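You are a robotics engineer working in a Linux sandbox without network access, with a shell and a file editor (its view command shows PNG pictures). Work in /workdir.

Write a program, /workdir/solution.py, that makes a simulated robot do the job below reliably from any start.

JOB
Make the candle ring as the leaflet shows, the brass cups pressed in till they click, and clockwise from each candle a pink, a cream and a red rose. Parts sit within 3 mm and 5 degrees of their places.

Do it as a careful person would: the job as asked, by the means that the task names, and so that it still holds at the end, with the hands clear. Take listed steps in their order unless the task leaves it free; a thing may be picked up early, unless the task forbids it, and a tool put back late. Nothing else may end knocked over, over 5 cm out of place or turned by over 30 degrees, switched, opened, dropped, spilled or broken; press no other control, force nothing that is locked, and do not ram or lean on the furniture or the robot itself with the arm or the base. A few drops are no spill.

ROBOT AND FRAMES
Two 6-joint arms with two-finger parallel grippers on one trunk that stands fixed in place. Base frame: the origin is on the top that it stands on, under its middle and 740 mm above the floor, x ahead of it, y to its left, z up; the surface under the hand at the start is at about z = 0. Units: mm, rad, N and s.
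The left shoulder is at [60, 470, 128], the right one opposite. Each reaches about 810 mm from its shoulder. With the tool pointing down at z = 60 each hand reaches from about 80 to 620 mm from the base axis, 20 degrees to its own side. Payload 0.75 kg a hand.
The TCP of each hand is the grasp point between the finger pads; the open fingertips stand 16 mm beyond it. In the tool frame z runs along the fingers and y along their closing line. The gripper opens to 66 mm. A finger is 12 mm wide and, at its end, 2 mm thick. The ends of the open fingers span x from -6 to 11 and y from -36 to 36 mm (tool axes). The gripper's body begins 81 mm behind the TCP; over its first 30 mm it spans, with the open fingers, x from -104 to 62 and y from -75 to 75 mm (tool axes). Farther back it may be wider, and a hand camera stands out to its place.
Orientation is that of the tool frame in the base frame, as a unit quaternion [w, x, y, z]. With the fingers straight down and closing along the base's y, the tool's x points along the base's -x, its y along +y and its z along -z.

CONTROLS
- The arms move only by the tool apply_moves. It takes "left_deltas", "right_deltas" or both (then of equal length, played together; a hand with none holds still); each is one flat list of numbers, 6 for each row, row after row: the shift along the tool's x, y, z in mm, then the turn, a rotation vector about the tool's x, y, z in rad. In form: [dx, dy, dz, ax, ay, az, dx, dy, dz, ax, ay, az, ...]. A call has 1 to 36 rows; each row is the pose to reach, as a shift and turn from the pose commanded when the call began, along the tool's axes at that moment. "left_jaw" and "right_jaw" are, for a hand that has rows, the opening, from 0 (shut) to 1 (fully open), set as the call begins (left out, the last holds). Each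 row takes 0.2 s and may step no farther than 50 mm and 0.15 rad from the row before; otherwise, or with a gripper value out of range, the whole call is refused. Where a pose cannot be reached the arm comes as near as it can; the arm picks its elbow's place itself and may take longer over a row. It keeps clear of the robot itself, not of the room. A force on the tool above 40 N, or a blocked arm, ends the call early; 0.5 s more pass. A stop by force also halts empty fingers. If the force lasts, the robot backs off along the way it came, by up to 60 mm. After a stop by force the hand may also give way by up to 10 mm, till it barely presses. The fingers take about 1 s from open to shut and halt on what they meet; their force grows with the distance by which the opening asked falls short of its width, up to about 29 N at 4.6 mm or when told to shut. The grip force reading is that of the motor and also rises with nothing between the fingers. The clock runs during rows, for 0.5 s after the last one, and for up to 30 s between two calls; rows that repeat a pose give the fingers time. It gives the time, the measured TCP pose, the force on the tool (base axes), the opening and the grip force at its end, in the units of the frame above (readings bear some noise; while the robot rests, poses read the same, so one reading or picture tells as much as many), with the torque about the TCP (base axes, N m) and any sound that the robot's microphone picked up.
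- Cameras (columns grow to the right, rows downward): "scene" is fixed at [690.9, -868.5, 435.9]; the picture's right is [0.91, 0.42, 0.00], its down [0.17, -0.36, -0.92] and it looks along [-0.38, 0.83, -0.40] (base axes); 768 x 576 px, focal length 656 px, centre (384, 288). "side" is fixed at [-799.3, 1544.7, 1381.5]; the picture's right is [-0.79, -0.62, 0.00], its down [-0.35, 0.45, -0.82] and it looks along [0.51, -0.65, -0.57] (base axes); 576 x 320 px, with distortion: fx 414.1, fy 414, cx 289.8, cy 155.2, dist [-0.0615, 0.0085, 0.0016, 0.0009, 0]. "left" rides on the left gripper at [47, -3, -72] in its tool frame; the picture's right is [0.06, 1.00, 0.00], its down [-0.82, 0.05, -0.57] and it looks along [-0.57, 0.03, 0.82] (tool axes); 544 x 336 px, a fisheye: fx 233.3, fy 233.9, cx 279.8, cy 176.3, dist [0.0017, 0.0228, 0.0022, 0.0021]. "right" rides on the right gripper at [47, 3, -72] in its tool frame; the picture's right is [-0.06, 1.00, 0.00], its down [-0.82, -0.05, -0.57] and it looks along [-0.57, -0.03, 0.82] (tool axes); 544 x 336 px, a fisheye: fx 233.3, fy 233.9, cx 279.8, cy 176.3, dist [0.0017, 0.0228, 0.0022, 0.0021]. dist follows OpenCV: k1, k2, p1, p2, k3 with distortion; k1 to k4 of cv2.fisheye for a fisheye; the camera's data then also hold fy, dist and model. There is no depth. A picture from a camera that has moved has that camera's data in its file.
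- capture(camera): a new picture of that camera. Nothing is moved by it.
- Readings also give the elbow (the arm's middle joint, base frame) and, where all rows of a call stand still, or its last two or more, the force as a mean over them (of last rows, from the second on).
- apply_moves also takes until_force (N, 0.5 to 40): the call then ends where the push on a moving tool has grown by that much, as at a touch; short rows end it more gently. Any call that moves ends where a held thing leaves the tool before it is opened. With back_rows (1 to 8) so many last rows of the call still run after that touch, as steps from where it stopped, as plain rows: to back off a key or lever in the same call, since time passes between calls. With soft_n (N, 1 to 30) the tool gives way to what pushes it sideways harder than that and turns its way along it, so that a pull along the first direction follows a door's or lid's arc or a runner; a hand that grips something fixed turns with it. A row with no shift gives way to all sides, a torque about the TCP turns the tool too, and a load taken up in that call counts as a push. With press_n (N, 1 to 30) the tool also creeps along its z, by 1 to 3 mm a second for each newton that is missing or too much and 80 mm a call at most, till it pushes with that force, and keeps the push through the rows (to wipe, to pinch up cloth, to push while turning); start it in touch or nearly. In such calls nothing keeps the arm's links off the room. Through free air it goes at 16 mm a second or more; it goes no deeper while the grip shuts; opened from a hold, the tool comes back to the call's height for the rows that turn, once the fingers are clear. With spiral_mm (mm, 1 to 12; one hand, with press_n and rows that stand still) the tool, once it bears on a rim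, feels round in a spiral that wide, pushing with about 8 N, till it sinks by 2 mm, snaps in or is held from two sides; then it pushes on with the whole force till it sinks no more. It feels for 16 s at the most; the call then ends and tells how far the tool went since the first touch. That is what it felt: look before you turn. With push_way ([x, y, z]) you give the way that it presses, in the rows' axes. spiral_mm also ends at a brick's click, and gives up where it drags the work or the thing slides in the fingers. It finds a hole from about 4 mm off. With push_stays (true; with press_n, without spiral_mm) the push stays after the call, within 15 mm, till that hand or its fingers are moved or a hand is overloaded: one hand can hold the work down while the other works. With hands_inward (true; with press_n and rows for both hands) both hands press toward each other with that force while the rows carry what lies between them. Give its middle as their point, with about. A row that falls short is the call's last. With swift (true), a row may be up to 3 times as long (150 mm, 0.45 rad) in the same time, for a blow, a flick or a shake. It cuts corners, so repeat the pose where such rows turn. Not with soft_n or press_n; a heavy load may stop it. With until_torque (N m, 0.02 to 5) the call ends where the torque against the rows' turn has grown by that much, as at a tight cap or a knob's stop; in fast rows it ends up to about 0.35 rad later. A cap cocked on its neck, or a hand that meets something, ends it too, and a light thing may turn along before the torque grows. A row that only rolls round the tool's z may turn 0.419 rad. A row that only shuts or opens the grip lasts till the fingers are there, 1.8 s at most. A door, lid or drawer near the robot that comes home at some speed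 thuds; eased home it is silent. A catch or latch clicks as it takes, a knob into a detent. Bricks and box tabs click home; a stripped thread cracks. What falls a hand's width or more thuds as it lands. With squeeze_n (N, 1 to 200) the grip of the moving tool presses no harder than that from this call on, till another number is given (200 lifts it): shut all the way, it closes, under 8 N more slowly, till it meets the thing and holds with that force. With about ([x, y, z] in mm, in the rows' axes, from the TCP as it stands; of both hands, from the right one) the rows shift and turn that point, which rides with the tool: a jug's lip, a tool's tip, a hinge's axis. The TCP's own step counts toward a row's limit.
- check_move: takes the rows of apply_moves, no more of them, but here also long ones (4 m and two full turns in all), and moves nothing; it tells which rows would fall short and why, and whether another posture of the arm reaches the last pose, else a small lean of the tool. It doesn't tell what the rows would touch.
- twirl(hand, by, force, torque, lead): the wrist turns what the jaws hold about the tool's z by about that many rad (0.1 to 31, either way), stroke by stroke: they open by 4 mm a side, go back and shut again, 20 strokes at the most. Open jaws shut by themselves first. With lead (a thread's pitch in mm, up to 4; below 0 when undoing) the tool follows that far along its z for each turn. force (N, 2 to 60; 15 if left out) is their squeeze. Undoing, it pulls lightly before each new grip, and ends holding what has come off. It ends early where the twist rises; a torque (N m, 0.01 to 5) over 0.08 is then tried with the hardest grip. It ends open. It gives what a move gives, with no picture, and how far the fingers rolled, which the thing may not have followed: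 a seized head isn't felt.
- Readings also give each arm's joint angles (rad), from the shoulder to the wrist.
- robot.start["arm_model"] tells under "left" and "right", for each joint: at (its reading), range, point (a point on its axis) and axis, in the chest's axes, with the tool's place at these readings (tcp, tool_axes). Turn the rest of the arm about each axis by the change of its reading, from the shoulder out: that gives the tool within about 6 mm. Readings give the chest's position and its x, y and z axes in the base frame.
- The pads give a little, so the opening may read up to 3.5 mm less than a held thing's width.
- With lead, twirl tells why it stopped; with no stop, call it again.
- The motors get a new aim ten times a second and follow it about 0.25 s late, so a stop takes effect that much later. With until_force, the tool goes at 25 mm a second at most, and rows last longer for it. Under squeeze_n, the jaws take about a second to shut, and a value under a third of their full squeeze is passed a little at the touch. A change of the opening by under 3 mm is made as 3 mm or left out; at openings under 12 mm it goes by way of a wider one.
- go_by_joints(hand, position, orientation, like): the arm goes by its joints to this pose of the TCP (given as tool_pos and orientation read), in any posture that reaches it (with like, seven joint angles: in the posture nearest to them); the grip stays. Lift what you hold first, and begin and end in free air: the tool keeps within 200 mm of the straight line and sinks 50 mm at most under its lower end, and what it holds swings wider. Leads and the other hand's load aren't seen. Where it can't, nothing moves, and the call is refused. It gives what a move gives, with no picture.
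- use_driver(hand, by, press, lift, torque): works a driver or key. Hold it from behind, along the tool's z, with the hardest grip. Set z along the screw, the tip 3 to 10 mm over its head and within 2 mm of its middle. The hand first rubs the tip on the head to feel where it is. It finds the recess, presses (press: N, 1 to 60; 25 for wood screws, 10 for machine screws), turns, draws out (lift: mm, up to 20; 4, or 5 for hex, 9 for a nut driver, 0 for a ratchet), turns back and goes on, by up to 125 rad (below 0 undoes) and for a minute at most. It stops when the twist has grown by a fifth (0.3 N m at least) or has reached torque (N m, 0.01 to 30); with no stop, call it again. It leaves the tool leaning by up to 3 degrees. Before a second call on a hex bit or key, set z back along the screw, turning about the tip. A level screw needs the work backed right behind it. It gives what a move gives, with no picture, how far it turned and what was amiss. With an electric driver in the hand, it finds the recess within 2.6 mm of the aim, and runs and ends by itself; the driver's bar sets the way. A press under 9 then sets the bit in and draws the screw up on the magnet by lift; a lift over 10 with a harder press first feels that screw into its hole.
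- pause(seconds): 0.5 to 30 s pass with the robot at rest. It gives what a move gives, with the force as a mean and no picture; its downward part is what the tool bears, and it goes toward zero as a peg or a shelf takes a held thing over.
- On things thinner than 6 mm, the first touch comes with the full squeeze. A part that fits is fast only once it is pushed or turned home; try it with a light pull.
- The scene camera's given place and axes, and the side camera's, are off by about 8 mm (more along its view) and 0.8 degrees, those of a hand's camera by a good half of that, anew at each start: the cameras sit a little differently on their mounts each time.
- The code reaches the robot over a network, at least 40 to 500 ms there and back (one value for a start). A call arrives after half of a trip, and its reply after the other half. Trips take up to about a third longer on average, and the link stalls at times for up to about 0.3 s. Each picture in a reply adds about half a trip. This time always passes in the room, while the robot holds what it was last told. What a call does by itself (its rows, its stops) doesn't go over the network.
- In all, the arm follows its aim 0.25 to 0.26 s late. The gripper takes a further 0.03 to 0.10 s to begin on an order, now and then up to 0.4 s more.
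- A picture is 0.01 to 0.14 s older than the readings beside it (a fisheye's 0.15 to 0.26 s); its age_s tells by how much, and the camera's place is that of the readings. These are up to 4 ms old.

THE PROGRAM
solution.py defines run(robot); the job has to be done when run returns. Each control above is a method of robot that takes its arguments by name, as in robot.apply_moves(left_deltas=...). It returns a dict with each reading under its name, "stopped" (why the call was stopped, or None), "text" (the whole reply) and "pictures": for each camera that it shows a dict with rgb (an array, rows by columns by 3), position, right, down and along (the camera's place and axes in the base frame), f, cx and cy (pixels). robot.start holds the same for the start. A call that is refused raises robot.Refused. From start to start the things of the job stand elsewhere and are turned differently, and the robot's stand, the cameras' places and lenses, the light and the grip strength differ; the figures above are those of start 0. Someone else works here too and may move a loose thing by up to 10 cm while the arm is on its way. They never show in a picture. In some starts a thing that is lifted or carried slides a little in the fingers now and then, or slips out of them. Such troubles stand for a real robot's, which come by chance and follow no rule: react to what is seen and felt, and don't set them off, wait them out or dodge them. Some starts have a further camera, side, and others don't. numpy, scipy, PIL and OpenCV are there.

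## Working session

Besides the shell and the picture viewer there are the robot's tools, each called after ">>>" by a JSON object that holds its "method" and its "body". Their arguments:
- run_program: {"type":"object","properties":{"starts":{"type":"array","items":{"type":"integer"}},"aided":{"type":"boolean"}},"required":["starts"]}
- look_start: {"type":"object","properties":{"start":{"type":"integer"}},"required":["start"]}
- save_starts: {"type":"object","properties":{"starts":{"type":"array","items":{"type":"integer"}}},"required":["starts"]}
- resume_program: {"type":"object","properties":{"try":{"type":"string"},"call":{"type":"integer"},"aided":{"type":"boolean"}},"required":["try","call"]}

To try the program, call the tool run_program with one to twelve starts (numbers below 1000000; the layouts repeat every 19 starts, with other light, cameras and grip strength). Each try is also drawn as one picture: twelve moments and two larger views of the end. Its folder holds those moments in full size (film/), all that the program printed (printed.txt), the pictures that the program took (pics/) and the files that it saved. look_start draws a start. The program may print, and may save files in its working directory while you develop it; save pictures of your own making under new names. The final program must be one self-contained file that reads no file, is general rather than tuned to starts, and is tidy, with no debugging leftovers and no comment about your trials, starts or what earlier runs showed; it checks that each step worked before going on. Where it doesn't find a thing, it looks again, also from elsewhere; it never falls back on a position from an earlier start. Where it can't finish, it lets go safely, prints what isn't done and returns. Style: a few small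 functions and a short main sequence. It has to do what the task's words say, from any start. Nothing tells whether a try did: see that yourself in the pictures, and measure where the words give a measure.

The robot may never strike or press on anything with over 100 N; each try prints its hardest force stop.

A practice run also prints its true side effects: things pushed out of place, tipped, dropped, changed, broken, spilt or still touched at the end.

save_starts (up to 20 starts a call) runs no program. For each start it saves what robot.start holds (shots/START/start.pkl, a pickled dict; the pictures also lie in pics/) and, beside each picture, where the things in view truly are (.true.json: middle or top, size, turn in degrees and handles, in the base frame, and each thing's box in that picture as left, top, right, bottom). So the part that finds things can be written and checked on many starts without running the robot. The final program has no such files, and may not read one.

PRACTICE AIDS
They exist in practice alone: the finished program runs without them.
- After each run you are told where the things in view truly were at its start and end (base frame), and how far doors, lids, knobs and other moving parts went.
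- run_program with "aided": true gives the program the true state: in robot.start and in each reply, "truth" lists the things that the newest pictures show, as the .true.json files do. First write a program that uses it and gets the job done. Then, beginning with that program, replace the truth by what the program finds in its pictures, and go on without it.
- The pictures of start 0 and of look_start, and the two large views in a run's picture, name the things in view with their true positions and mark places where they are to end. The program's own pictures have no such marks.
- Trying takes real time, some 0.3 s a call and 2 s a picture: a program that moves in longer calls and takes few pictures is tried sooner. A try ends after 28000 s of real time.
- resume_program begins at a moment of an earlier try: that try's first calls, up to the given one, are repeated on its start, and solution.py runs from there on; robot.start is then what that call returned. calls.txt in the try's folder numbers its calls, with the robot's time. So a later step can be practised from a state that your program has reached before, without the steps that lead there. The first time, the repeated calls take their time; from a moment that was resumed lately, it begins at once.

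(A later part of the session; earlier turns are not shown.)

>>> {"method": "run_program", "body": {"starts": [2,3,4,5,9,10,11,16,17,18], "aided": true}}

```text
start 2: the program ran to its end; ended at 2296 s after 1479 calls; force stops 0; side effects: none; picture: runs/021_start2/film.png
truly, at the start (base frame, mm): moss ring middle [390.0, 0.0, 18.0], turned -90.0 degrees; leaf collar middle [204.0, -202.0, 8.0], turned -104.0 degrees; candle middle [415.0, -217.0, 61.0], turned -88.0 degrees; leaf collar middle [202.0, -70.0, 8.0], turned -93.0 degrees; candle middle [417.0, -285.0, 61.0], turned -88.0 degrees; leaf collar middle [302.0, -442.0, 8.0], turned 175.0 degrees; candle middle [419.0, -353.0, 61.0], turned -88.0 degrees; rose head middle [100.0, 70.0, 22.0], turned -76.0 degrees; rose head middle [253.0, 376.0, 27.0], turned -148.0 degrees; rose head middle [494.0, 312.0, 22.0], turned -92.0 degrees; rose head middle [65.0, 241.0, 22.0], turned -70.0 degrees; rose head middle [485.0, 192.0, 22.0], turned 161.0 degrees; rose head middle [199.0, 325.0, 22.0], turned 176.0 degrees; rose head middle [480.0, 426.0, 22.0], turned 23.0 degrees; rose head middle [334.0, 192.0, 47.0], turned 47.0 degrees; rose head middle [370.0, 428.0, 22.0], turned 35.0 degrees
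truly, at the end (base frame, mm): moss ring middle [390.0, 1.0, 18.0], turned -90.0 degrees; leaf collar middle [485.0, 2.0, 44.0], turned -113.0 degrees; candle middle [342.0, 83.0, 96.0], turned -171.0 degrees; leaf collar middle [344.0, -82.0, 44.0], turned 33.0 degrees; candle middle [485.0, 2.0, 96.0], turned -25.0 degrees; leaf collar middle [342.0, 83.0, 44.0], turned -89.0 degrees; candle middle [343.0, -82.0, 96.0], turned -136.0 degrees; rose head middle [472.0, 47.0, 52.0], turned 35.0 degrees; rose head middle [435.0, 83.0, 52.0], turned 16.0 degrees; rose head middle [306.0, -47.0, 52.0], turned 13.0 degrees; rose head middle [310.0, 48.0, 52.0], turned 10.0 degrees; rose head middle [294.0, 1.0, 52.0], turned -14.0 degrees; rose head middle [391.0, 97.0, 52.0], turned 92.0 degrees; rose head middle [390.0, -94.0, 52.0], turned 39.0 degrees; rose head middle [437.0, -79.0, 52.0], turned 10.0 degrees; rose head middle [474.0, -48.0, 52.0], turned 124.0 degrees
1  0.58] miss [0.9 0.9]
1410    ring 1 04848 [-0.38  0.38 -0.62] miss [1.2 1.2 1.7 2.  0.1]
1410     measure [0.67 0.52] change [ 0.5  -0.82 -1.67  0.01 -0.   -0.04] held [44.64 -0.71 65.96] 0.60
1412     lag [0.55 0.99 0.88]
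1413     lag [-0.24 -0.08 -0.31]
1417     offset [0.71 0.9 ] [-0.33  0.67 -0.21] [ 0.   -0.01]
1423    ring 1 488 [ 0.29 -0.06  0.03] miss [0.3 1.7 0.2]
1423     offset [0.89 0.63] [ 0.03 -0.2   2.09] [0.   0.01]
1423 == candle 8 t=2186 cpu=72 wall=1839 [391.76   0.17   0.01]
1423   ease [-3.  -1.5  0.  -2. ] [-inf -1.5  0.  -2. ]
1430   pick right [ 416.   -217.36   61.14] room 9.0 gap 38 shown [0.61 0.76] change [ 0.69 -0.16 -0.05  0.01  0.   -0.  ]
1433     at [-0.33  0.2  -0.51 -0.   -0.    0.  ] room 9.0 gap 38
1435     gap 19.5
1440    ring 1 8 [-1.31  2.08  0.06] miss [0.]
1445    ring 1 088 [ 1.14 -1.5  -0.29] miss [0.3 0.8 1.6]
1445     measure [0.92 0.9 ] change [-0.42 -1.13 -0.2   0.   -0.01  0.02] held [43.96  0.18 66.78] 0.60
1451    settle [ 0.48  0.44  0.58  0.42 -0.1   0.06]
1453     lag [ 0.07 -1.14 -1.66]
1454     lag [ 0.42 -0.02 -0.87]
1458     offset [0.83 0.93] [ 0.28  0.12 -0.59] [-0.02 -0.02]
1464    ring 1 088 [-0.41 -0.09  0.51] miss [0.2 0.5 0.7]
1464     offset [0.8  0.83] [0.51 0.05 0.88] [0. 0.]
1471    ring 2 04848 [ 0.13 -0.21 -0.31] miss [0.9 0.5 1.3 0.3 0.7]
1478    ring 2 048048 [ 0.08 -0.19  0.06] miss [0.8 0.8 1.4 0.7 0.7 0.7]
1478 red rose 3
1478     offset [0.92 0.9  0.83 0.68] [-1.11  0.91 -0.9 ] [-0. -0.]
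1478 red rose 7
1478     offset [0.62 0.73 0.76 0.81] [ 2.52  1.06 -1.11] [-0.02  0.02]
1478 red rose 11
1478     offset [0.99 0.93 0.89 0.75] [ 0.12 -2.51 -2.46] [-0.    0.04]
1478 cream rose 2
1478     offset [0.89 0.85 0.8  0.77] [-3.06  3.97 -3.29] [ 0.   -0.04]
1478 cream rose 6
1478     offset [0.85 0.82 0.8  0.62] [-2.25  2.12 -1.95] [-0.   -0.08]
1478 cream rose 10
1478     offset [1.04 0.79 0.82 0.8 ] [-3.64 -0.31 -2.76] [ 0.03 -0.01]
1478 pink rose 1
1478     offset [0.88 0.94 0.93 0.93] [ 0.09 -3.51 -1.95] [0.02 0.03]
1478 pink rose 5
1478     offset [0.93 0.93 0.69 0.5 ] [-3.88  1.72 -0.68] [ 0.   -0.02]
1478 pink rose 9
1478     offset [0.97 0.84 0.83 0.84] [ 0.8   1.11 -1.61] [ 0.01 -0.02]
1478 candle 0
1478     offset [0.65 0.57 0.74 0.09] [0.58 0.44 1.95] [ 0.01 -0.  ]
1478 candle 4
1478     offset [0.87 0.89 0.82 0.66] [-0.27  0.1   1.09] [-0.    0.01]
1478 candle 8
1478     offset [0.9  0.8  0.8  0.89] [-0.58  0.46  0.4 ] [0.   0.01]
1479 end t=2296 18 [391.4    0.26   0.01]

start 3: the program ran to its end; ended at 2151 s after 3381 calls; force stops 0; side effects: none; picture: runs/021_start3/film.png
truly, at the start (base frame, mm): moss ring middle [315.0, -49.0, 18.0], turned -92.0 degrees; leaf collar middle [100.0, -230.0, 8.0], turned -43.0 degrees; candle middle [379.0, -257.0, 61.0], turned -90.0 degrees; leaf collar middle [370.0, -507.0, 8.0], turned 151.0 degrees; candle middle [379.0, -325.0, 61.0], turned -90.0 degrees; leaf collar middle [225.0, -509.0, 8.0], turned -171.0 degrees; candle middle [379.0, -393.0, 61.0], turned -90.0 degrees; rose head middle [118.0, 85.0, 22.0], turned -145.0 degrees; rose head middle [212.0, 290.0, 47.0], turned -19.0 degrees; rose head middle [106.0, -93.0, 22.0], turned -177.0 degrees; rose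 head middle [0.0, 156.0, 22.0], turned 154.0 degrees; rose head middle [111.0, 338.0, 22.0], turned 93.0 degrees; rose head middle [443.0, 145.0, 22.0], turned -5.0 degrees; rose head middle [410.0, 305.0, 26.0], turned 91.0 degrees; rose head middle [288.0, 395.0, 22.0], turned 151.0 degrees; rose head middle [210.0, 215.0, 47.0], turned 118.0 degrees
truly, at the end (base frame, mm): moss ring middle [316.0, -49.0, 18.0], turned -92.0 degrees; leaf collar middle [410.0, -52.0, 44.0], turned -37.0 degrees; candle middle [379.0, -257.0, 61.0], turned -90.0 degrees; leaf collar middle [265.0, -129.0, 44.0], turned 130.0 degrees; candle middle [379.0, -325.0, 61.0], turned -90.0 degrees; leaf collar middle [271.0, 34.0, 44.0], turned 100.0 degrees; candle middle [379.0, -393.0, 61.0], turned -90.0 degrees; rose head middle [311.0, -145.0, 52.0], turned 33.0 degrees; rose head middle [212.0, 290.0, 47.0], turned -19.0 degrees; rose head middle [106.0, -93.0, 22.0], turned -177.0 degrees; rose head middle [400.0, -6.0, 52.0], turned 58.0 degrees; rose head middle [111.0, 338.0, 22.0], turned 93.0 degrees; rose head middle [443.0, 145.0, 22.0], turned -5.0 degrees; rose head middle [233.0, 1.0, 52.0], turned 1.0 degrees; rose head middle [140.0, 22.0, 21.0], turned 180.0 degrees; rose head middle [210.0, 215.0, 47.0], turned 118.0 degrees
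nd 0.157 rad; no cl
3344    check [143.9   38.08  31.24] right hand would fall short: row 6, 7, 8 (row 6: the arm would meet the other arm; short by 52.0 mm and 0.157 rad; no cl
3345    check [139.83  45.89  38.46] right hand would fall short: row 6, 7, 8 (row 6: the arm would meet the other arm; short by 119.0 mm and 0.297 rad; no c
3346    check [146.98  42.53  43.01] right hand would fall short: row 6, 7, 8 (row 6: the arm would meet the other arm; short by 31.0 mm and 0.105 rad; no cl
3347    check [143.98  42.65  37.82] right hand would fall short: row 6, 7, 8 (row 6: the arm would meet the other arm; short by 31.0 mm and 0.105 rad; no cl
3348    check [143.24  46.06  41.41] right hand would fall short: row 6, 7, 8 (row 6: the arm would meet the other arm; short by 74.0 mm and 0.192 rad; no cl
3349    check [141.54  42.41  38.92] right hand would fall short: row 6, 7, 8 (row 6: the arm would meet the other arm; short by 76.0 mm and 0.192 rad; no cl
3350    check [143.75  40.38  38.64] right hand would fall short: row 6, 7, 8 (row 6: the arm would meet the other arm; short by 72.0 mm and 0.192 rad; no cl
3351    check [147.    47.35  43.05] right hand would fall short: row 6, 7, 8 (row 6: the arm would meet the other arm; short by 63.0 mm and 0.175 rad; no cl
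3352    check [143.22  41.2   41.38] right hand would fall short: row 6, 7, 8 (row 6: the arm would meet the other arm; short by 44.0 mm and 0.14 rad; no cle
3353    check [143.01  42.46  41.64] right hand would fall short: row 6, 7, 8 (row 6: the arm would meet the other arm; short by 62.0 mm and 0.157 rad; no cl
3354    check [143.8   35.83  36.8 ] right hand would fall short: row 6, 7, 8 (row 6: the arm would meet the other arm; short by 49.0 mm and 0.157 rad; no cl
3355    check [146.98  42.53  43.01] right hand would fall short: row 6, 7, 8 (row 6: the arm would meet the other arm; short by 31.0 mm and 0.105 rad; no cl
3363   pick left [140.86  44.86  22.72] room 9.0 gap 59 shown [0.51 0.67] change [-1.17  0.42  1.14 -0.02 -0.05  0.01]
3368     at [ 0.2  -0.22  1.18  0.    0.    0.  ] room 9.0 gap 59
3371     gap 35.1
3377   put down [140.6   44.33  22.36]
Not done: the cream rose in hole 2
Not done: the cream rose in hole 6
Not done: the cream rose in hole 10
Not done: the pink rose in hole 1
Not done: the pink rose in hole 5
Not done: the pink rose in hole 9
Not done: the candle in hole 0
Not done: the candle in hole 4
Not done: the candle in hole 8
3381 end t=2151 9 [315.62 -47.98  -0.03]

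start 4: the program ran to its end; ended at 2885 s after 1430 calls; force stops 0; side effects: none; picture: runs/021_start4/film.png
truly, at the start (base frame, mm): moss ring middle [355.0, -5.0, 18.0], turned -90.0 degrees; leaf collar middle [181.0, -195.0, 8.0], turned -90.0 degrees; candle middle [429.0, -207.0, 61.0], turned -90.0 degrees; leaf collar middle [309.0, -431.0, 8.0], turned 90.0 degrees; candle middle [429.0, -275.0, 61.0], turned -90.0 degrees; leaf collar middle [577.0, -308.0, 8.0], turned -100.0 degrees; candle middle [429.0, -343.0, 61.0], turned -90.0 degrees; rose head middle [315.0, 461.0, 22.0], turned -117.0 degrees; rose head middle [497.0, 332.0, 22.0], turned -84.0 degrees; rose head middle [495.0, 193.0, 22.0], turned -101.0 degrees; rose head middle [424.0, 462.0, 22.0], turned 132.0 degrees; rose head middle [476.0, 258.0, 22.0], turned 143.0 degrees; rose head middle [74.0, 265.0, 22.0], turned 13.0 degrees; rose head middle [154.0, 55.0, 22.0], turned 61.0 degrees; rose head middle [372.0, 159.0, 29.0], turned 21.0 degrees; rose head middle [205.0, 223.0, 25.0], turned -89.0 degrees
truly, at the end (base frame, mm): moss ring middle [355.0, -5.0, 18.0], turned -90.0 degrees; leaf collar middle [307.0, -87.0, 44.0], turned 176.0 degrees; candle middle [450.0, -5.0, 96.0], turned -1.0 degrees; leaf collar middle [450.0, -5.0, 44.0], turned 63.0 degrees; candle middle [308.0, 79.0, 96.0], turned -99.0 degrees; leaf collar middle [308.0, 78.0, 44.0], turned 47.0 degrees; candle middle [307.0, -86.0, 96.0], turned -102.0 degrees; rose head middle [353.0, -101.0, 52.0], turned 41.0 degrees; rose head middle [258.0, -3.0, 52.0], turned -17.0 degrees; rose head middle [355.0, 90.0, 52.0], turned 47.0 degrees; rose head middle [436.0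, 41.0, 52.0], turned 28.0 degrees; rose head middle [400.0, -87.0, 52.0], turned 88.0 degrees; rose head middle [437.0, -51.0, 52.0], turned 137.0 degrees; rose head middle [275.0, 45.0, 52.0], turned 61.0 degrees; rose head middle [402.0, 75.0, 52.0], turned 77.0 degrees; rose head middle [272.0, -52.0, 52.0], turned 14.0 degrees
.0 gap 38
1355     gap 19.4
1360    ring 1 48 [ 0.71  0.25 -0.46] miss [0.2 0.1]
1365    ring 1 4848 [-0.06 -0.27 -0.4 ] miss [0.5 0.9 0.6 0.2]
1365     measure [0.92 0.94] change [-0.07  0.86 -1.09 -0.    0.01 -0.01] held [43.2  -0.56 65.17] 0.60
1367     lag [-0.86 -1.11 -1.06]
1368     lag [-0.25  0.04 -0.15]
1372     offset [0.82 0.86] [-0.35  0.43 -0.89] [-0.01 -0.  ]
1378    ring 1 488 [-0.54 -0.32 -0.18] miss [0.3 1.2 0.7]
1378     offset [0.82 0.84] [0.14 0.72 0.44] [0.01 0.01]
1378 == candle 8 t=2770 cpu=98 wall=2242 [353.39  -3.94  -0.01]
1378   ease [-3.  -1.5  0.  -2. ] [-inf -1.5  0.  -2. ]
1385   pick right [ 427.29 -274.44   61.15] room 9.0 gap 38 shown [0.72 0.69] change [-0.17 -0.31  0.15  0.01 -0.   -0.  ]
1388     at [ 0.16  0.06 -0.3   0.    0.   -0.  ] room 9.0 gap 38
1390     gap 19.4
1395    ring 1 8 [-0.66  1.28 -0.05] miss [0.]
1400    ring 1 88 [ 0.12 -0.4   0.09] miss [0.4 0.5]
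1400     measure [0.57 0.93] change [ 0.14  0.06 -1.52 -0.    0.   -0.04] held [44.01  0.03 64.84] 0.60
1404     lag [ 1.08 -0.34 -0.3 ]
1405     lag [-0.18 -0.39 -0.59]
1409     offset [0.65 0.83] [-0.2   0.48 -0.55] [-0.   -0.01]
1415    ring 1 088 [-0.16 -0.4  -0.04] miss [0.4 0.5 0.2]
1415     offset [0.75 0.83] [0.31 0.62 1.29] [ 0.01 -0.01]
1422    ring 2 0484 [ 0.87 -0.99 -0.2 ] miss [1.7 0.8 0.7 0.4]
1429    ring 2 048048 [-0.05  1.    0.46] miss [0.6 1.6 1.4 0.5 1.  0.5]
1429 red rose 3
1429     offset [0.92 0.87 0.92 0.67] [-2.87 -2.05 -0.88] [-0.06 -0.04]
1429 red rose 7
1429     offset [0.9  0.82 0.88 0.67] [ 1.8   3.09 -0.23] [-0.04  0.  ]
1429 red rose 11
1429     offset [0.91 0.92 0.89 0.86] [-2.18 -2.12 -2.68] [0.02 0.02]
1429 cream rose 2
1429     offset [0.87 0.67 0.75 0.87] [-4.4   0.21 -1.89] [ 0.02 -0.  ]
1429 cream rose 6
1429     offset [0.86 0.95 0.94 0.77] [-2.64  1.68 -2.24] [ 0.03 -0.02]
1429 cream rose 10
1429     offset [0.93 0.85 0.75 0.72] [-2.21 -4.69 -2.47] [0.   0.05]
1429 pink rose 1
1429     offset [0.81 0.7  0.89 0.82] [-1.51  2.27 -2.12] [ 0.04 -0.05]
1429 pink rose 5
1429     offset [0.83 0.87 0.96 0.68] [-0.99  0.51 -0.92] [-0.03 -0.02]
1429 pink rose 9
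1429     offset [0.74 0.9  0.73 0.85] [-2.93 -0.94 -2.17] [0.04 0.02]
1429 candle 0
1429     offset [0.62 0.54 0.72 0.  ] [ 0.2  -0.47  1.57] [-0.01  0.  ]
1429 candle 4
1429     offset [0.82 0.76 0.73 0.63] [-0.55  0.87  1.26] [-0.    0.01]
1429 candle 8
1429     offset [0.79 0.98 0.78 0.83] [-0.95  0.2   0.55] [-0.01  0.  ]
1430 end t=2885 18 [353.5   -3.44  -0.01]

start 5: the program ran to its end; ended at 2642 s after 1525 calls; force stops 0; side effects: none; picture: runs/021_start5/film.png
truly, at the start (base frame, mm): moss ring middle [369.0, -33.0, 18.0], turned -89.0 degrees; leaf collar middle [175.0, -14.0, 8.0], turned -94.0 degrees; candle middle [429.0, -207.0, 61.0], turned -90.0 degrees; leaf collar middle [160.0, -229.0, 8.0], turned -54.0 degrees; candle middle [429.0, -275.0, 61.0], turned -90.0 degrees; leaf collar middle [45.0, -306.0, 8.0], turned -72.0 degrees; candle middle [429.0, -343.0, 61.0], turned -90.0 degrees; rose head middle [337.0, 265.0, 47.0], turned -90.0 degrees; rose head middle [310.0, 447.0, 22.0], turned -129.0 degrees; rose head middle [401.0, 407.0, 22.0], turned 170.0 degrees; rose head middle [93.0, 119.0, 22.0], turned 72.0 degrees; rose head middle [192.0, 174.0, 22.0], turned -16.0 degrees; rose head middle [492.0, 392.0, 22.0], turned -162.0 degrees; rose head middle [446.0, 217.0, 27.0], turned 111.0 degrees; rose head middle [488.0, 153.0, 22.0], turned 20.0 degrees; rose head middle [119.0, 287.0, 22.0], turned 122.0 degrees
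truly, at the end (base frame, mm): moss ring middle [370.0, -32.0, 18.0], turned -88.0 degrees; leaf collar middle [325.0, -116.0, 44.0], turned -151.0 degrees; candle middle [465.0, -28.0, 96.0], turned -14.0 degrees; leaf collar middle [465.0, -29.0, 44.0], turned -43.0 degrees; candle middle [325.0, -116.0, 96.0], turned 18.0 degrees; leaf collar middle [321.0, 50.0, 44.0], turned 66.0 degrees; candle middle [321.0, 49.0, 96.0], turned 170.0 degrees; rose head middle [371.0, -127.0, 52.0], turned -31.0 degrees; rose head middle [277.0, -33.0, 52.0], turned -14.0 degrees; rose head middle [454.0, -75.0, 52.0], turned 150.0 degrees; rose head middle [288.0, 12.0, 52.0], turned 1.0 degrees; rose head middle [419.0, -111.0, 52.0], turned 103.0 degrees; rose head middle [288.0, -82.0, 52.0], turned 17.0 degrees; rose head middle [450.0, 16.0, 52.0], turned 72.0 degrees; rose head middle [414.0, 51.0, 52.0], turned 44.0 degrees; rose head middle [367.0, 62.0, 52.0], turned 52.0 degrees
oom 9.0 gap 38
1449     gap 19.5
1454    ring 1 48 [ 0.54 -0.05  0.03] miss [0.8 0.7]
1459    ring 1 4848 [ 0.    0.18 -0.45] miss [1.  0.4 1.4 0.2]
1459     measure [0.88 0.57] change [ 0.71 -0.68 -1.55 -0.    0.01  0.03] held [43.63  0.82 65.11] 0.60
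1462     lag [ 0.61  0.07 -1.27]
1463     lag [-0.11 -0.12 -0.32]
1467     offset [0.67 0.9 ] [ 0.7   0.7  -0.41] [-0.02 -0.03]
1473    ring 1 488 [-0.39  0.07  0.27] miss [0.1 1.2 0.5]
1473     offset [0.73 0.76] [ 0.15 -0.81  0.8 ] [-0.01  0.01]
1473 == candle 8 t=2525 cpu=67 wall=2032 [373.42 -29.06   0.03]
1473   ease [-3.  -1.5  0.  -2. ] [-3.  -1.5  0.  -2. ]
1480   pick right [ 433.31 -340.28   61.04] room 9.0 gap 38 shown [0.61 0.72] change [-0.65  0.82  0.04  0.   -0.    0.  ]
1483     at [-1.04 -0.59 -0.94  0.    0.   -0.  ] room 9.0 gap 38
1485     gap 19.5
1490    ring 1 8 [-0.38  0.23  0.19] miss [0.]
1495    ring 1 088 [1.13 0.15 0.1 ] miss [0.5 0.8 0.5]
1495     measure [0.93 0.94] change [ 0.42  1.64 -1.36 -0.    0.    0.02] held [45.84  1.22 65.32] 0.59
1499     lag [-0.19 -0.37 -0.87]
1500     lag [ 0.54  0.72 -1.  ]
1504     offset [0.66 0.97] [ 0.6   0.34 -1.14] [-0.03 -0.03]
1510    ring 1 08 [-1.02  0.14 -0.15] miss [0. 0.]
1510     offset [0.73 0.86] [ 0.7  -0.92  0.77] [-0.   -0.01]
1517    ring 2 04848 [-0.03 -0.66 -0.04] miss [0.2 0.3 2.5 0.3 0.8]
1524    ring 2 048048 [ 0.6  -0.5  -0.35] miss [0.5 0.5 2.3 0.2 0.3 0.3]
1524 red rose 3
1524     offset [0.84 0.86 0.89 0.  ] [-2.78 -0.74 -0.83] [0.02 0.  ]
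1524 red rose 7
1524     offset [0.67 0.93 0.73 0.7 ] [ 2.49 -0.66  0.37] [-0.07  0.06]
1524 red rose 11
1524     offset [0.88 0.83 0.83 0.74] [-2.31 -1.81 -1.85] [0.01 0.04]
1524 cream rose 2
1524     offset [0.88 0.71 0.67 0.86] [-1.32  3.55 -2.4 ] [-0.   -0.04]
1524 cream rose 6
1524     offset [0.88 0.72 0.76 0.6 ] [ 2.45  1.99 -1.94] [-0.01  0.01]
1524 cream rose 10
1524     offset [0.92 0.91 0.55 0.62] [-3.69 -2.36 -2.79] [0.04 0.03]
1524 pink rose 1
1524     offset [0.83 0.93 0.92 0.82] [ 0.32  1.4  -2.41] [ 0.02 -0.02]
1524 pink rose 5
1524     offset [0.89 0.9  0.93 0.75] [-2.64  0.74 -1.91] [-0.02 -0.03]
1524 pink rose 9
1524     offset [0.65 0.9  0.64 0.99] [-2.98 -1.68 -3.5 ] [0.09 0.01]
1524 candle 0
1524     offset [0.78 0.58 0.65 0.51] [0.94 1.56 1.04] [-0. -0.]
1524 candle 4
1524     offset [0.9  0.78 0.69 0.85] [ 0.41 -0.58  0.8 ] [-0. -0.]
1524 candle 8
1524     offset [0.92 0.82 0.77 0.79] [-0.25 -0.12  0.79] [-0.01 -0.  ]
1525 end t=2642 18 [373.71 -29.71   0.03]

start 9: the program ran to its end; ended at 3429 s after 3758 calls; force stops 2, the hardest at 47 N; side effects: none; picture: runs/021_start9/film.png
truly, at the start (base frame, mm): moss ring middle [355.0, -5.0, 18.0], turned -90.0 degrees; leaf collar middle [234.0, -199.0, 8.0], turned -80.0 degrees; candle middle [429.0, -207.0, 61.0], turned -90.0 degrees; leaf collar middle [115.0, -37.0, 8.0], turned 28.0 degrees; candle middle [429.0, -275.0, 61.0], turned -90.0 degrees; leaf collar middle [224.0, -379.0, 8.0], turned -44.0 degrees; candle middle [429.0, -343.0, 61.0], turned -90.0 degrees; rose head middle [337.0, 265.0, 47.0], turned -90.0 degrees; rose head middle [202.0, 453.0, 22.0], turned 0.0 degrees; rose head middle [119.0, 160.0, 22.0], turned 50.0 degrees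; rose head middle [287.0, 476.0, 22.0], turned -17.0 degrees; rose head middle [488.0, 383.0, 22.0], turned -2.0 degrees; rose head middle [354.0, 436.0, 21.0], turned -118.0 degrees; rose head middle [476.0, 269.0, 24.0], turned 96.0 degrees; rose head middle [386.0, 155.0, 27.0], turned 39.0 degrees; rose head middle [137.0, 274.0, 22.0], turned 89.0 degrees
truly, at the end (base frame, mm): moss ring middle [357.0, -3.0, 18.0], turned -90.0 degrees; leaf collar middle [451.0, -4.0, 44.0], turned -130.0 degrees; candle middle [429.0, -207.0, 61.0], turned -90.0 degrees; leaf collar middle [310.0, 79.0, 44.0], turned 17.0 degrees; candle middle [429.0, -275.0, 61.0], turned -90.0 degrees; leaf collar middle [308.0, -85.0, 44.0], turned -155.0 degrees; candle middle [429.0, -343.0, 61.0], turned -90.0 degrees; rose head middle [356.0, -96.0, 52.0], turned -68.0 degrees; rose head middle [197.0, 453.0, 21.0], turned 0.0 degrees; rose head middle [119.0, 160.0, 22.0], turned 50.0 degrees; rose head middle [441.0, 44.0, 52.0], turned -1.0 degrees; rose head middle [403.0, -84.0, 52.0], turned 122.0 degrees; rose head middle [354.0, 436.0, 21.0], turned -118.0 degrees; rose head middle [273.0, 44.0, 52.0], turned 36.0 degrees; rose head middle [263.0, -2.0, 52.0], turned 1.0 degrees; rose head middle [137.0, 274.0, 22.0], turned 89.0 degrees
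9  26.01] left hand would fall short: row 6, 7, 8 (row 6: the arm would meet the robot's body; short by 4.0 mm and 1.676 rad; no c
3743    check [196.84 430.05  31.1 ] left hand would fall short: row 6, 7, 8 (row 6: the arm would meet the robot's body; short by 4.0 mm and 1.588 rad; no c
3744    check [195.71 435.25  24.1 ] left hand would fall short: row 6, 7, 8 (row 6: the arm would meet the robot's body; short by 4.0 mm and 1.518 rad; no c
3745    check [196.79 434.22  26.79] left hand would fall short: row 6, 7, 8 (row 6: the arm would meet the robot's body; short by 5.0 mm and 1.71 rad; no cl
3746    check [198.86 429.02  31.15] left hand would fall short: row 6, 7, 8 (row 6: joint 6 at its end (1 is at the shoulder); short by 3.0 mm and 0.838 rad
3747    check [196.03 433.43  30.63] left hand would fall short: row 6, 7, 8 (row 6: joint 6 at its end (1 is at the shoulder); short by 2.0 mm and 0.75 rad;
3748    check [196.02 435.62  25.04] left hand would fall short: row 6, 7, 8 (row 6: the arm would meet the robot's body; short by 5.0 mm and 1.588 rad; no c
3749    check [199.36 434.01  30.47] left hand would fall short: row 6, 7, 8 (row 6: joint 6 at its end (1 is at the shoulder); short by 3.0 mm and 1.257 rad
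3750    check [200.41 434.92  30.18] left hand would fall short: row 7, 8 (row 7: the arm would meet the robot's body; short by 65.0 mm and 0.0 rad; no clear
3751    check [197.17 427.99  30.7 ] left hand would fall short: row 6, 7, 8 (row 6: the arm would meet the robot's body; short by 4.0 mm and 1.693 rad; no c
3752    check [196.46 431.94  31.06] left hand would fall short: row 6, 7, 8 (row 6: joint 6 at its end (1 is at the shoulder); short by 2.0 mm and 0.663 rad
3753    check [195.7  434.21  30.01] left hand would fall short: row 6, 7, 8 (row 6: joint 6 at its end (1 is at the shoulder); short by 2.0 mm and 0.873 rad
3754    check [196.84 430.05  31.1 ] left hand would fall short: row 6, 7, 8 (row 6: the arm would meet the robot's body; short by 4.0 mm and 1.588 rad; no c
3755    check [196.03 433.43  30.63] left hand would fall short: row 6, 7, 8 (row 6: joint 6 at its end (1 is at the shoulder); short by 2.0 mm and 0.75 rad;
Trouble: a cream rose is not where it was
Not done: the cream rose in hole 10
Not done: the pink rose in hole 1
Not done: the pink rose in hole 5
Not done: the pink rose in hole 9
Not done: the candle in hole 0
Not done: the candle in hole 4
Not done: the candle in hole 8
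3758 end t=3429 11 [358.64  -2.6   -0.01]

start 10: the program ran to its end; ended at 3222 s after 1949 calls; force stops 0; side effects: none; picture: runs/021_start10/film.png
truly, at the start (base frame, mm): moss ring middle [319.0, -35.0, 18.0], turned -98.0 degrees; leaf collar middle [127.0, -135.0, 8.0], turned -84.0 degrees; candle middle [364.0, -253.0, 61.0], turned -90.0 degrees; leaf collar middle [150.0, -346.0, 8.0], turned -44.0 degrees; candle middle [364.0, -321.0, 61.0], turned -90.0 degrees; leaf collar middle [229.0, -486.0, 8.0], turned 77.0 degrees; candle middle [364.0, -389.0, 61.0], turned -90.0 degrees; rose head middle [431.0, 356.0, 22.0], turned 62.0 degrees; rose head middle [354.0, 386.0, 22.0], turned -50.0 degrees; rose head middle [50.0, 221.0, 22.0], turned -133.0 degrees; rose head middle [103.0, 317.0, 22.0], turned 135.0 degrees; rose head middle [436.0, 195.0, 22.0], turned 88.0 degrees; rose head middle [262.0, 405.0, 22.0], turned -131.0 degrees; rose head middle [360.0, 290.0, 47.0], turned -24.0 degrees; rose head middle [443.0, 272.0, 22.0], turned 5.0 degrees; rose head middle [210.0, 215.0, 47.0], turned 118.0 degrees
truly, at the end (base frame, mm): moss ring middle [320.0, -40.0, 18.0], turned -98.0 degrees; leaf collar middle [414.0, -53.0, 44.0], turned -105.0 degrees; candle middle [262.0, -114.0, 96.0], turned 157.0 degrees; leaf collar middle [284.0, 48.0, 44.0], turned 175.0 degrees; candle middle [285.0, 48.0, 96.0], turned 164.0 degrees; leaf collar middle [262.0, -114.0, 44.0], turned 1.0 degrees; candle middle [414.0, -53.0, 96.0], turned 146.0 degrees; rose head middle [244.0, 20.0, 52.0], turned 43.0 degrees; rose head middle [227.0, -25.0, 52.0], turned -44.0 degrees; rose head middle [232.0, -76.0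, 52.0], turned -2.0 degrees; rose head middle [408.0, -4.0, 52.0], turned -19.0 degrees; rose head middle [377.0, 35.0, 52.0], turned 28.0 degrees; rose head middle [333.0, 53.0, 52.0], turned 78.0 degrees; rose head middle [308.0, -136.0, 52.0], turned 109.0 degrees; rose head middle [354.0, -128.0, 52.0], turned 76.0 degrees; rose head middle [395.0, -96.0, 52.0], turned 43.0 degrees
   gap 19.6
1872    ring 1 048 [ 1.05 -0.19 -0.27] miss [1.  0.7 0.3]
1877    ring 1 804 [-0.02 -0.1   0.28] miss [1.2 0.3 0.9]
1877     measure [1.08 0.9 ] change [-0.32 -0.49 -0.69  0.    0.   -0.02] held [44.78 -0.42 65.71] 0.60
1883    settle [-0.09  0.25  0.36 -0.73 -0.02 -0.57]
1885     lag [-1.18 -1.34 -0.21]
1886     lag [-1.04 -0.92  0.61]
1890     offset [0.72 0.98] [-0.55 -0.39 -0.72] [-0.01  0.03]
1896    ring 1 40 [-0.41 -0.09 -0.12] miss [0.2 0.3]
1896     offset [0.84 0.81] [-0.37  0.25  1.21] [ 0. -0.]
1896 == candle 8 t=3098 cpu=95 wall=2535 [318.91 -37.94  -0.13]
1896   ease [-3.  -1.5  0.  -2. ] [-3.  -1.5  0.  -2. ]
1903   pick right [ 363.72 -319.25   61.12] room 9.0 gap 38 shown [0.72 0.63] change [-0.5   0.39  0.09  0.   -0.   -0.  ]
1906     at [-0.16  0.09 -0.1   0.   -0.   -0.  ] room 9.0 gap 38
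1908     gap 19.4
1913    ring 1 8 [-0.15  0.44 -0.03] miss [0.]
1918    ring 1 8 [ 0.37 -0.37 -0.19] miss [0.]
1918     measure [1.  0.9] change [ 0.16 -1.31 -1.1   0.02  0.   -0.01] held [44.38 -1.11 65.1 ] 0.60
1923     lag [-1.35 -2.02 -0.94]
1924     lag [-0.81 -2.54 -0.75]
1928     offset [0.88 0.88] [-0.48 -2.05 -0.95] [0.01 0.02]
1934    ring 1 088 [-0.32  0.06  0.11] miss [0.5 0.5 0.2]
1934     offset [0.9  0.85] [ 0.32 -0.77  1.64] [0.01 0.01]
1941    ring 2 0484 [ 1.22  0.32 -0.93] miss [0.6 1.  1.7 0.5]
1948    ring 2 0048 [-1.33 -0.2   0.56] miss [0.3 2.4 0.9 1. ]
1948 red rose 3
1948     offset [0.85 0.76 0.7  0.6 ] [ 1.45 -3.33 -1.75] [-0.03  0.02]
1948 red rose 7
1948     offset [0.87 0.7  0.93 0.89] [-2.97  2.21 -2.01] [-0.   -0.01]
1948 red rose 11
1948     offset [0.88 0.98 0.82 0.82] [-0.46  0.04 -0.45] [0.01 0.03]
1948 cream rose 2
1948     offset [0.79 0.78 0.83 0.59] [-2.88  0.29 -2.08] [ 0.01 -0.01]
1948 cream rose 6
1948     offset [0.77 0.82 0.95 0.52] [ 2.2   2.84 -1.8 ] [-0.01 -0.03]
1948 cream rose 10
1948     offset [0.94 0.93 0.93 0.92] [-4.38 -1.42 -2.19] [0.04 0.01]
1948 pink rose 1
1948     offset [0.86 0.93 0.9  0.99] [-1.62  3.8  -2.52] [ 0.01 -0.05]
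1948 pink rose 5
1948     offset [0.97 0.84 0.88 0.68] [ 0.08  0.22 -2.07] [-0.01 -0.01]
1948 pink rose 9
1948     offset [0.9  0.77 0.89 0.71] [-2.84 -3.34 -1.72] [0.04 0.05]
1948 candle 0
1948     offset [0.82 0.71 0.77 0.6 ] [0.74 0.54 2.55] [0.02 0.01]
1948 candle 4
1948     offset [0.91 0.69 0.75 0.73] [0.62 0.25 1.36] [-0.  0.]
1948 candle 8
1948     offset [0.83 0.95 0.87 0.84] [-0.03 -1.02  1.22] [0.   0.01]
1949 end t=3222 18 [318.69 -37.7   -0.14]

start 11: the program ran to its end; ended at 1405 s after 800 calls; force stops 0; side effects: ring red is still touched; picture: runs/021_start11/film.png
truly, at the start (base frame, mm): moss ring middle [355.0, -55.0, 18.0], turned -90.0 degrees; leaf collar middle [167.0, -171.0, 8.0], turned 101.0 degrees; candle middle [391.0, -275.0, 61.0], turned -107.0 degrees; leaf collar middle [415.0, -540.0, 8.0], turned -98.0 degrees; candle middle [370.0, -340.0, 61.0], turned -107.0 degrees; leaf collar middle [142.0, -332.0, 8.0], turned 155.0 degrees; candle middle [350.0, -405.0, 61.0], turned -107.0 degrees; rose head middle [495.0, 343.0, 22.0], turned 19.0 degrees; rose head middle [224.0, 290.0, 27.0], turned -74.0 degrees; rose head middle [459.0, 55.0, 15.0], turned 53.0 degrees; rose head middle [286.0, 407.0, 22.0], turned -127.0 degrees; rose head middle [461.0, 242.0, 22.0], turned 179.0 degrees; rose head middle [228.0, 110.0, 15.0], turned 31.0 degrees; rose head middle [394.0, 392.0, 22.0], turned -18.0 degrees; rose head middle [334.0, 142.0, 47.0], turned 47.0 degrees; rose head middle [120.0, 69.0, 22.0], turned 152.0 degrees
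truly, at the end (base frame, mm): moss ring middle [355.0, -55.0, 18.0], turned -90.0 degrees; leaf collar middle [308.0, -136.0, 44.0], turned -174.0 degrees; candle middle [391.0, -275.0, 61.0], turned -107.0 degrees; leaf collar middle [450.0, -55.0, 44.0], turned 56.0 degrees; candle middle [370.0, -340.0, 61.0], turned -107.0 degrees; leaf collar middle [308.0, 28.0, 44.0], turned 42.0 degrees; candle middle [350.0, -405.0, 61.0], turned -107.0 degrees; rose head middle [495.0, 343.0, 22.0], turned 19.0 degrees; rose head middle [224.0, 290.0, 27.0], turned -74.0 degrees; rose head middle [459.0, 55.0, 15.0], turned 53.0 degrees; rose head middle [286.0, 407.0, 22.0], turned -127.0 degrees; rose head middle [461.0, 242.0, 22.0], turned 179.0 degrees; rose head middle [228.0, 110.0, 15.0], turned 31.0 degrees; rose head middle [222.0, 20.0, 205.0], turned 149.0 degrees; rose head middle [334.0, 142.0, 47.0], turned 47.0 degrees; rose head middle [120.0, 69.0, 22.0], turned 152.0 degrees
 [ 0.29  0.32 -1.22] [-0.01 -0.06]
723 == red rose 3 t=1242 cpu=57 wall=1054 [355.56 -47.36   0.02]
723   ease [-inf -inf   0.  -2.] [-3.  -1.5  0.  -2. ]
724    check [264.8  419.11  24.77] left hand would fall short: row 6, 7, 8 (row 6: joint 6 at its end (1 is at the shoulder); short by 10.0 mm and 0.75 rad
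725    check [267.08 423.21  26.11] left hand would fall short: row 6, 7, 8 (row 6: joint 6 at its end (1 is at the shoulder); short by 10.0 mm and 0.838 ra
726    check [262.69 416.02  23.4 ] left hand would fall short: row 6, 7, 8 (row 6: joint 6 at its end (1 is at the shoulder); short by 9.0 mm and 0.663 rad
727    check [269.73 416.77  25.57] left hand would fall short: row 6, 7, 8 (row 6: joint 6 at its end (1 is at the shoulder); short by 12.0 mm and 0.977 ra
728    check [271.99 420.47  26.89] left hand would fall short: row 6, 7, 8 (row 6: joint 6 at its end (1 is at the shoulder); short by 13.0 mm and 1.03 rad
736   pick left [380.76 379.41  21.94] room 9.0 gap 59 shown [0.84 0.8 ] change [-0.32  0.3   1.55 -0.01  0.    0.01]
739     at [-0.74 -0.14  0.27 -0.   -0.   -0.  ] room 9.0 gap 59
741     gap 35.9
749     measure [0.56 0.71] change [-0.35  2.52 -4.4   0.07  0.04 -0.01] held [20.77  2.56  4.5 ] 1.57
754     hand_over right 3.9
759     regrip [0.34] [ 1.35 -2.76  1.4  -0.05 -0.03  0.  ]
762     hand_over left 42.3
770     measure [0.56 0.85] change [ 1.69  1.68  2.78  0.   -0.   -0.  ] held [19.8   1.4  24.18] 0.60
775     hand_over right 3.9
780     regrip [0.44] [ 0.52 -1.78  0.43 -0.01 -0.01 -0.  ]
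783     hand_over left 41.9
791     measure [0.57 0.83] change [ 1.67  1.79 -0.1  -0.03 -0.02  0.  ] held [17.69  1.62 20.92] 0.60
Trouble: there is no place for a red rose
Trouble: there is no place for a red rose
Trouble: there is no place for a red rose
Trouble: there is no place for a red rose
Trouble: there is no place for a red rose
Trouble: there is no place for a red rose
Trouble: there is no place for a red rose
Trouble: there is no place for a red rose
Trouble: there is no place for a red rose
Not done: the red rose in hole 3
Not done: the red rose in hole 7
Not done: the red rose in hole 11
Not done: the cream rose in hole 2
Not done: the cream rose in hole 6
Not done: the cream rose in hole 10
Not done: the pink rose in hole 1
Not done: the pink rose in hole 5
Not done: the pink rose in hole 9
Not done: the candle in hole 0
Not done: the candle in hole 4
Not done: the candle in hole 8
800 end t=1405 6 [355.56 -47.36   0.02]

start 16: the program ran to its end; ended at 920 s after 576 calls; force stops 0; side effects: ring leaves is still touched; picture: runs/021_start16/film.png
truly, at the start (base frame, mm): moss ring middle [305.0, -55.0, 18.0], turned -90.0 degrees; leaf collar middle [86.0, -105.0, 8.0], turned -3.0 degrees; candle middle [379.0, -257.0, 61.0], turned -90.0 degrees; leaf collar middle [219.0, -314.0, 8.0], turned -77.0 degrees; candle middle [379.0, -325.0, 61.0], turned -90.0 degrees; leaf collar middle [82.0, -325.0, 8.0], turned 159.0 degrees; candle middle [379.0, -393.0, 61.0], turned -90.0 degrees; rose head middle [26.0, 135.0, 22.0], turned 159.0 degrees; rose head middle [121.0, 11.0, 22.0], turned -103.0 degrees; rose head middle [445.0, 150.0, 22.0], turned -177.0 degrees; rose head middle [387.0, 154.0, 33.0], turned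 -61.0 degrees; rose head middle [96.0, 301.0, 22.0], turned -173.0 degrees; rose head middle [285.0, 383.0, 22.0], turned -56.0 degrees; rose head middle [434.0, 282.0, 21.0], turned -21.0 degrees; rose head middle [284.0, 142.0, 47.0], turned 47.0 degrees; rose head middle [210.0, 215.0, 47.0], turned 118.0 degrees
truly, at the end (base frame, mm): moss ring middle [305.0, -53.0, 18.0], turned -90.0 degrees; leaf collar middle [257.0, -135.0, 44.0], turned 29.0 degrees; candle middle [379.0, -257.0, 61.0], turned -90.0 degrees; leaf collar middle [400.0, -54.0, 44.0], turned -43.0 degrees; candle middle [379.0, -325.0, 61.0], turned -90.0 degrees; leaf collar middle [255.0, 27.0, 134.0], turned -78.0 degrees; candle middle [379.0, -393.0, 61.0], turned -90.0 degrees; rose head middle [26.0, 135.0, 22.0], turned 159.0 degrees; rose head middle [121.0, 11.0, 22.0], turned -103.0 degrees; rose head middle [445.0, 150.0, 22.0], turned -177.0 degrees; rose head middle [387.0, 154.0, 33.0], turned -61.0 degrees; rose head middle [96.0, 301.0, 22.0], turned -173.0 degrees; rose head middle [285.0, 383.0, 22.0], turned -56.0 degrees; rose head middle [434.0, 282.0, 21.0], turned -21.0 degrees; rose head middle [284.0, 142.0, 47.0], turned 47.0 degrees; rose head middle [210.0, 215.0, 47.0], turned 118.0 degrees
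5  -2.51   0.53  -0.2   -0.06] held [20.13  0.58 13.93] 0.61
520    ring 1 56789 [-0.4   0.18  0.02] miss [0.4 0.1 0.6 0.2 0.2]
525    ring 1 89ab56789 [ 0.23 -0.15 -0.13] miss [0.2 0.  0.3 0.1 0.5 0.2 0.9 0.3 0.3]
525     measure [0.38 0.24] change [-0.8  -9.54 -2.19  0.4  -0.11 -0.03] held [17.08  2.42 16.45] 0.61
528    ring 1 56789 [-0.12 -0.   -0.08] miss [0.5 0.3 0.9 0.3 0.2]
533    ring 1 89ab56789 [0.06 0.06 0.13] miss [0.2 0.  0.2 0.  0.4 0.3 0.9 0.3 0.2]
533     measure [0.37 0.3 ] change [-0.89 -9.08 -2.24  0.38 -0.1  -0.01] held [16.73  2.17 16.64] 0.61
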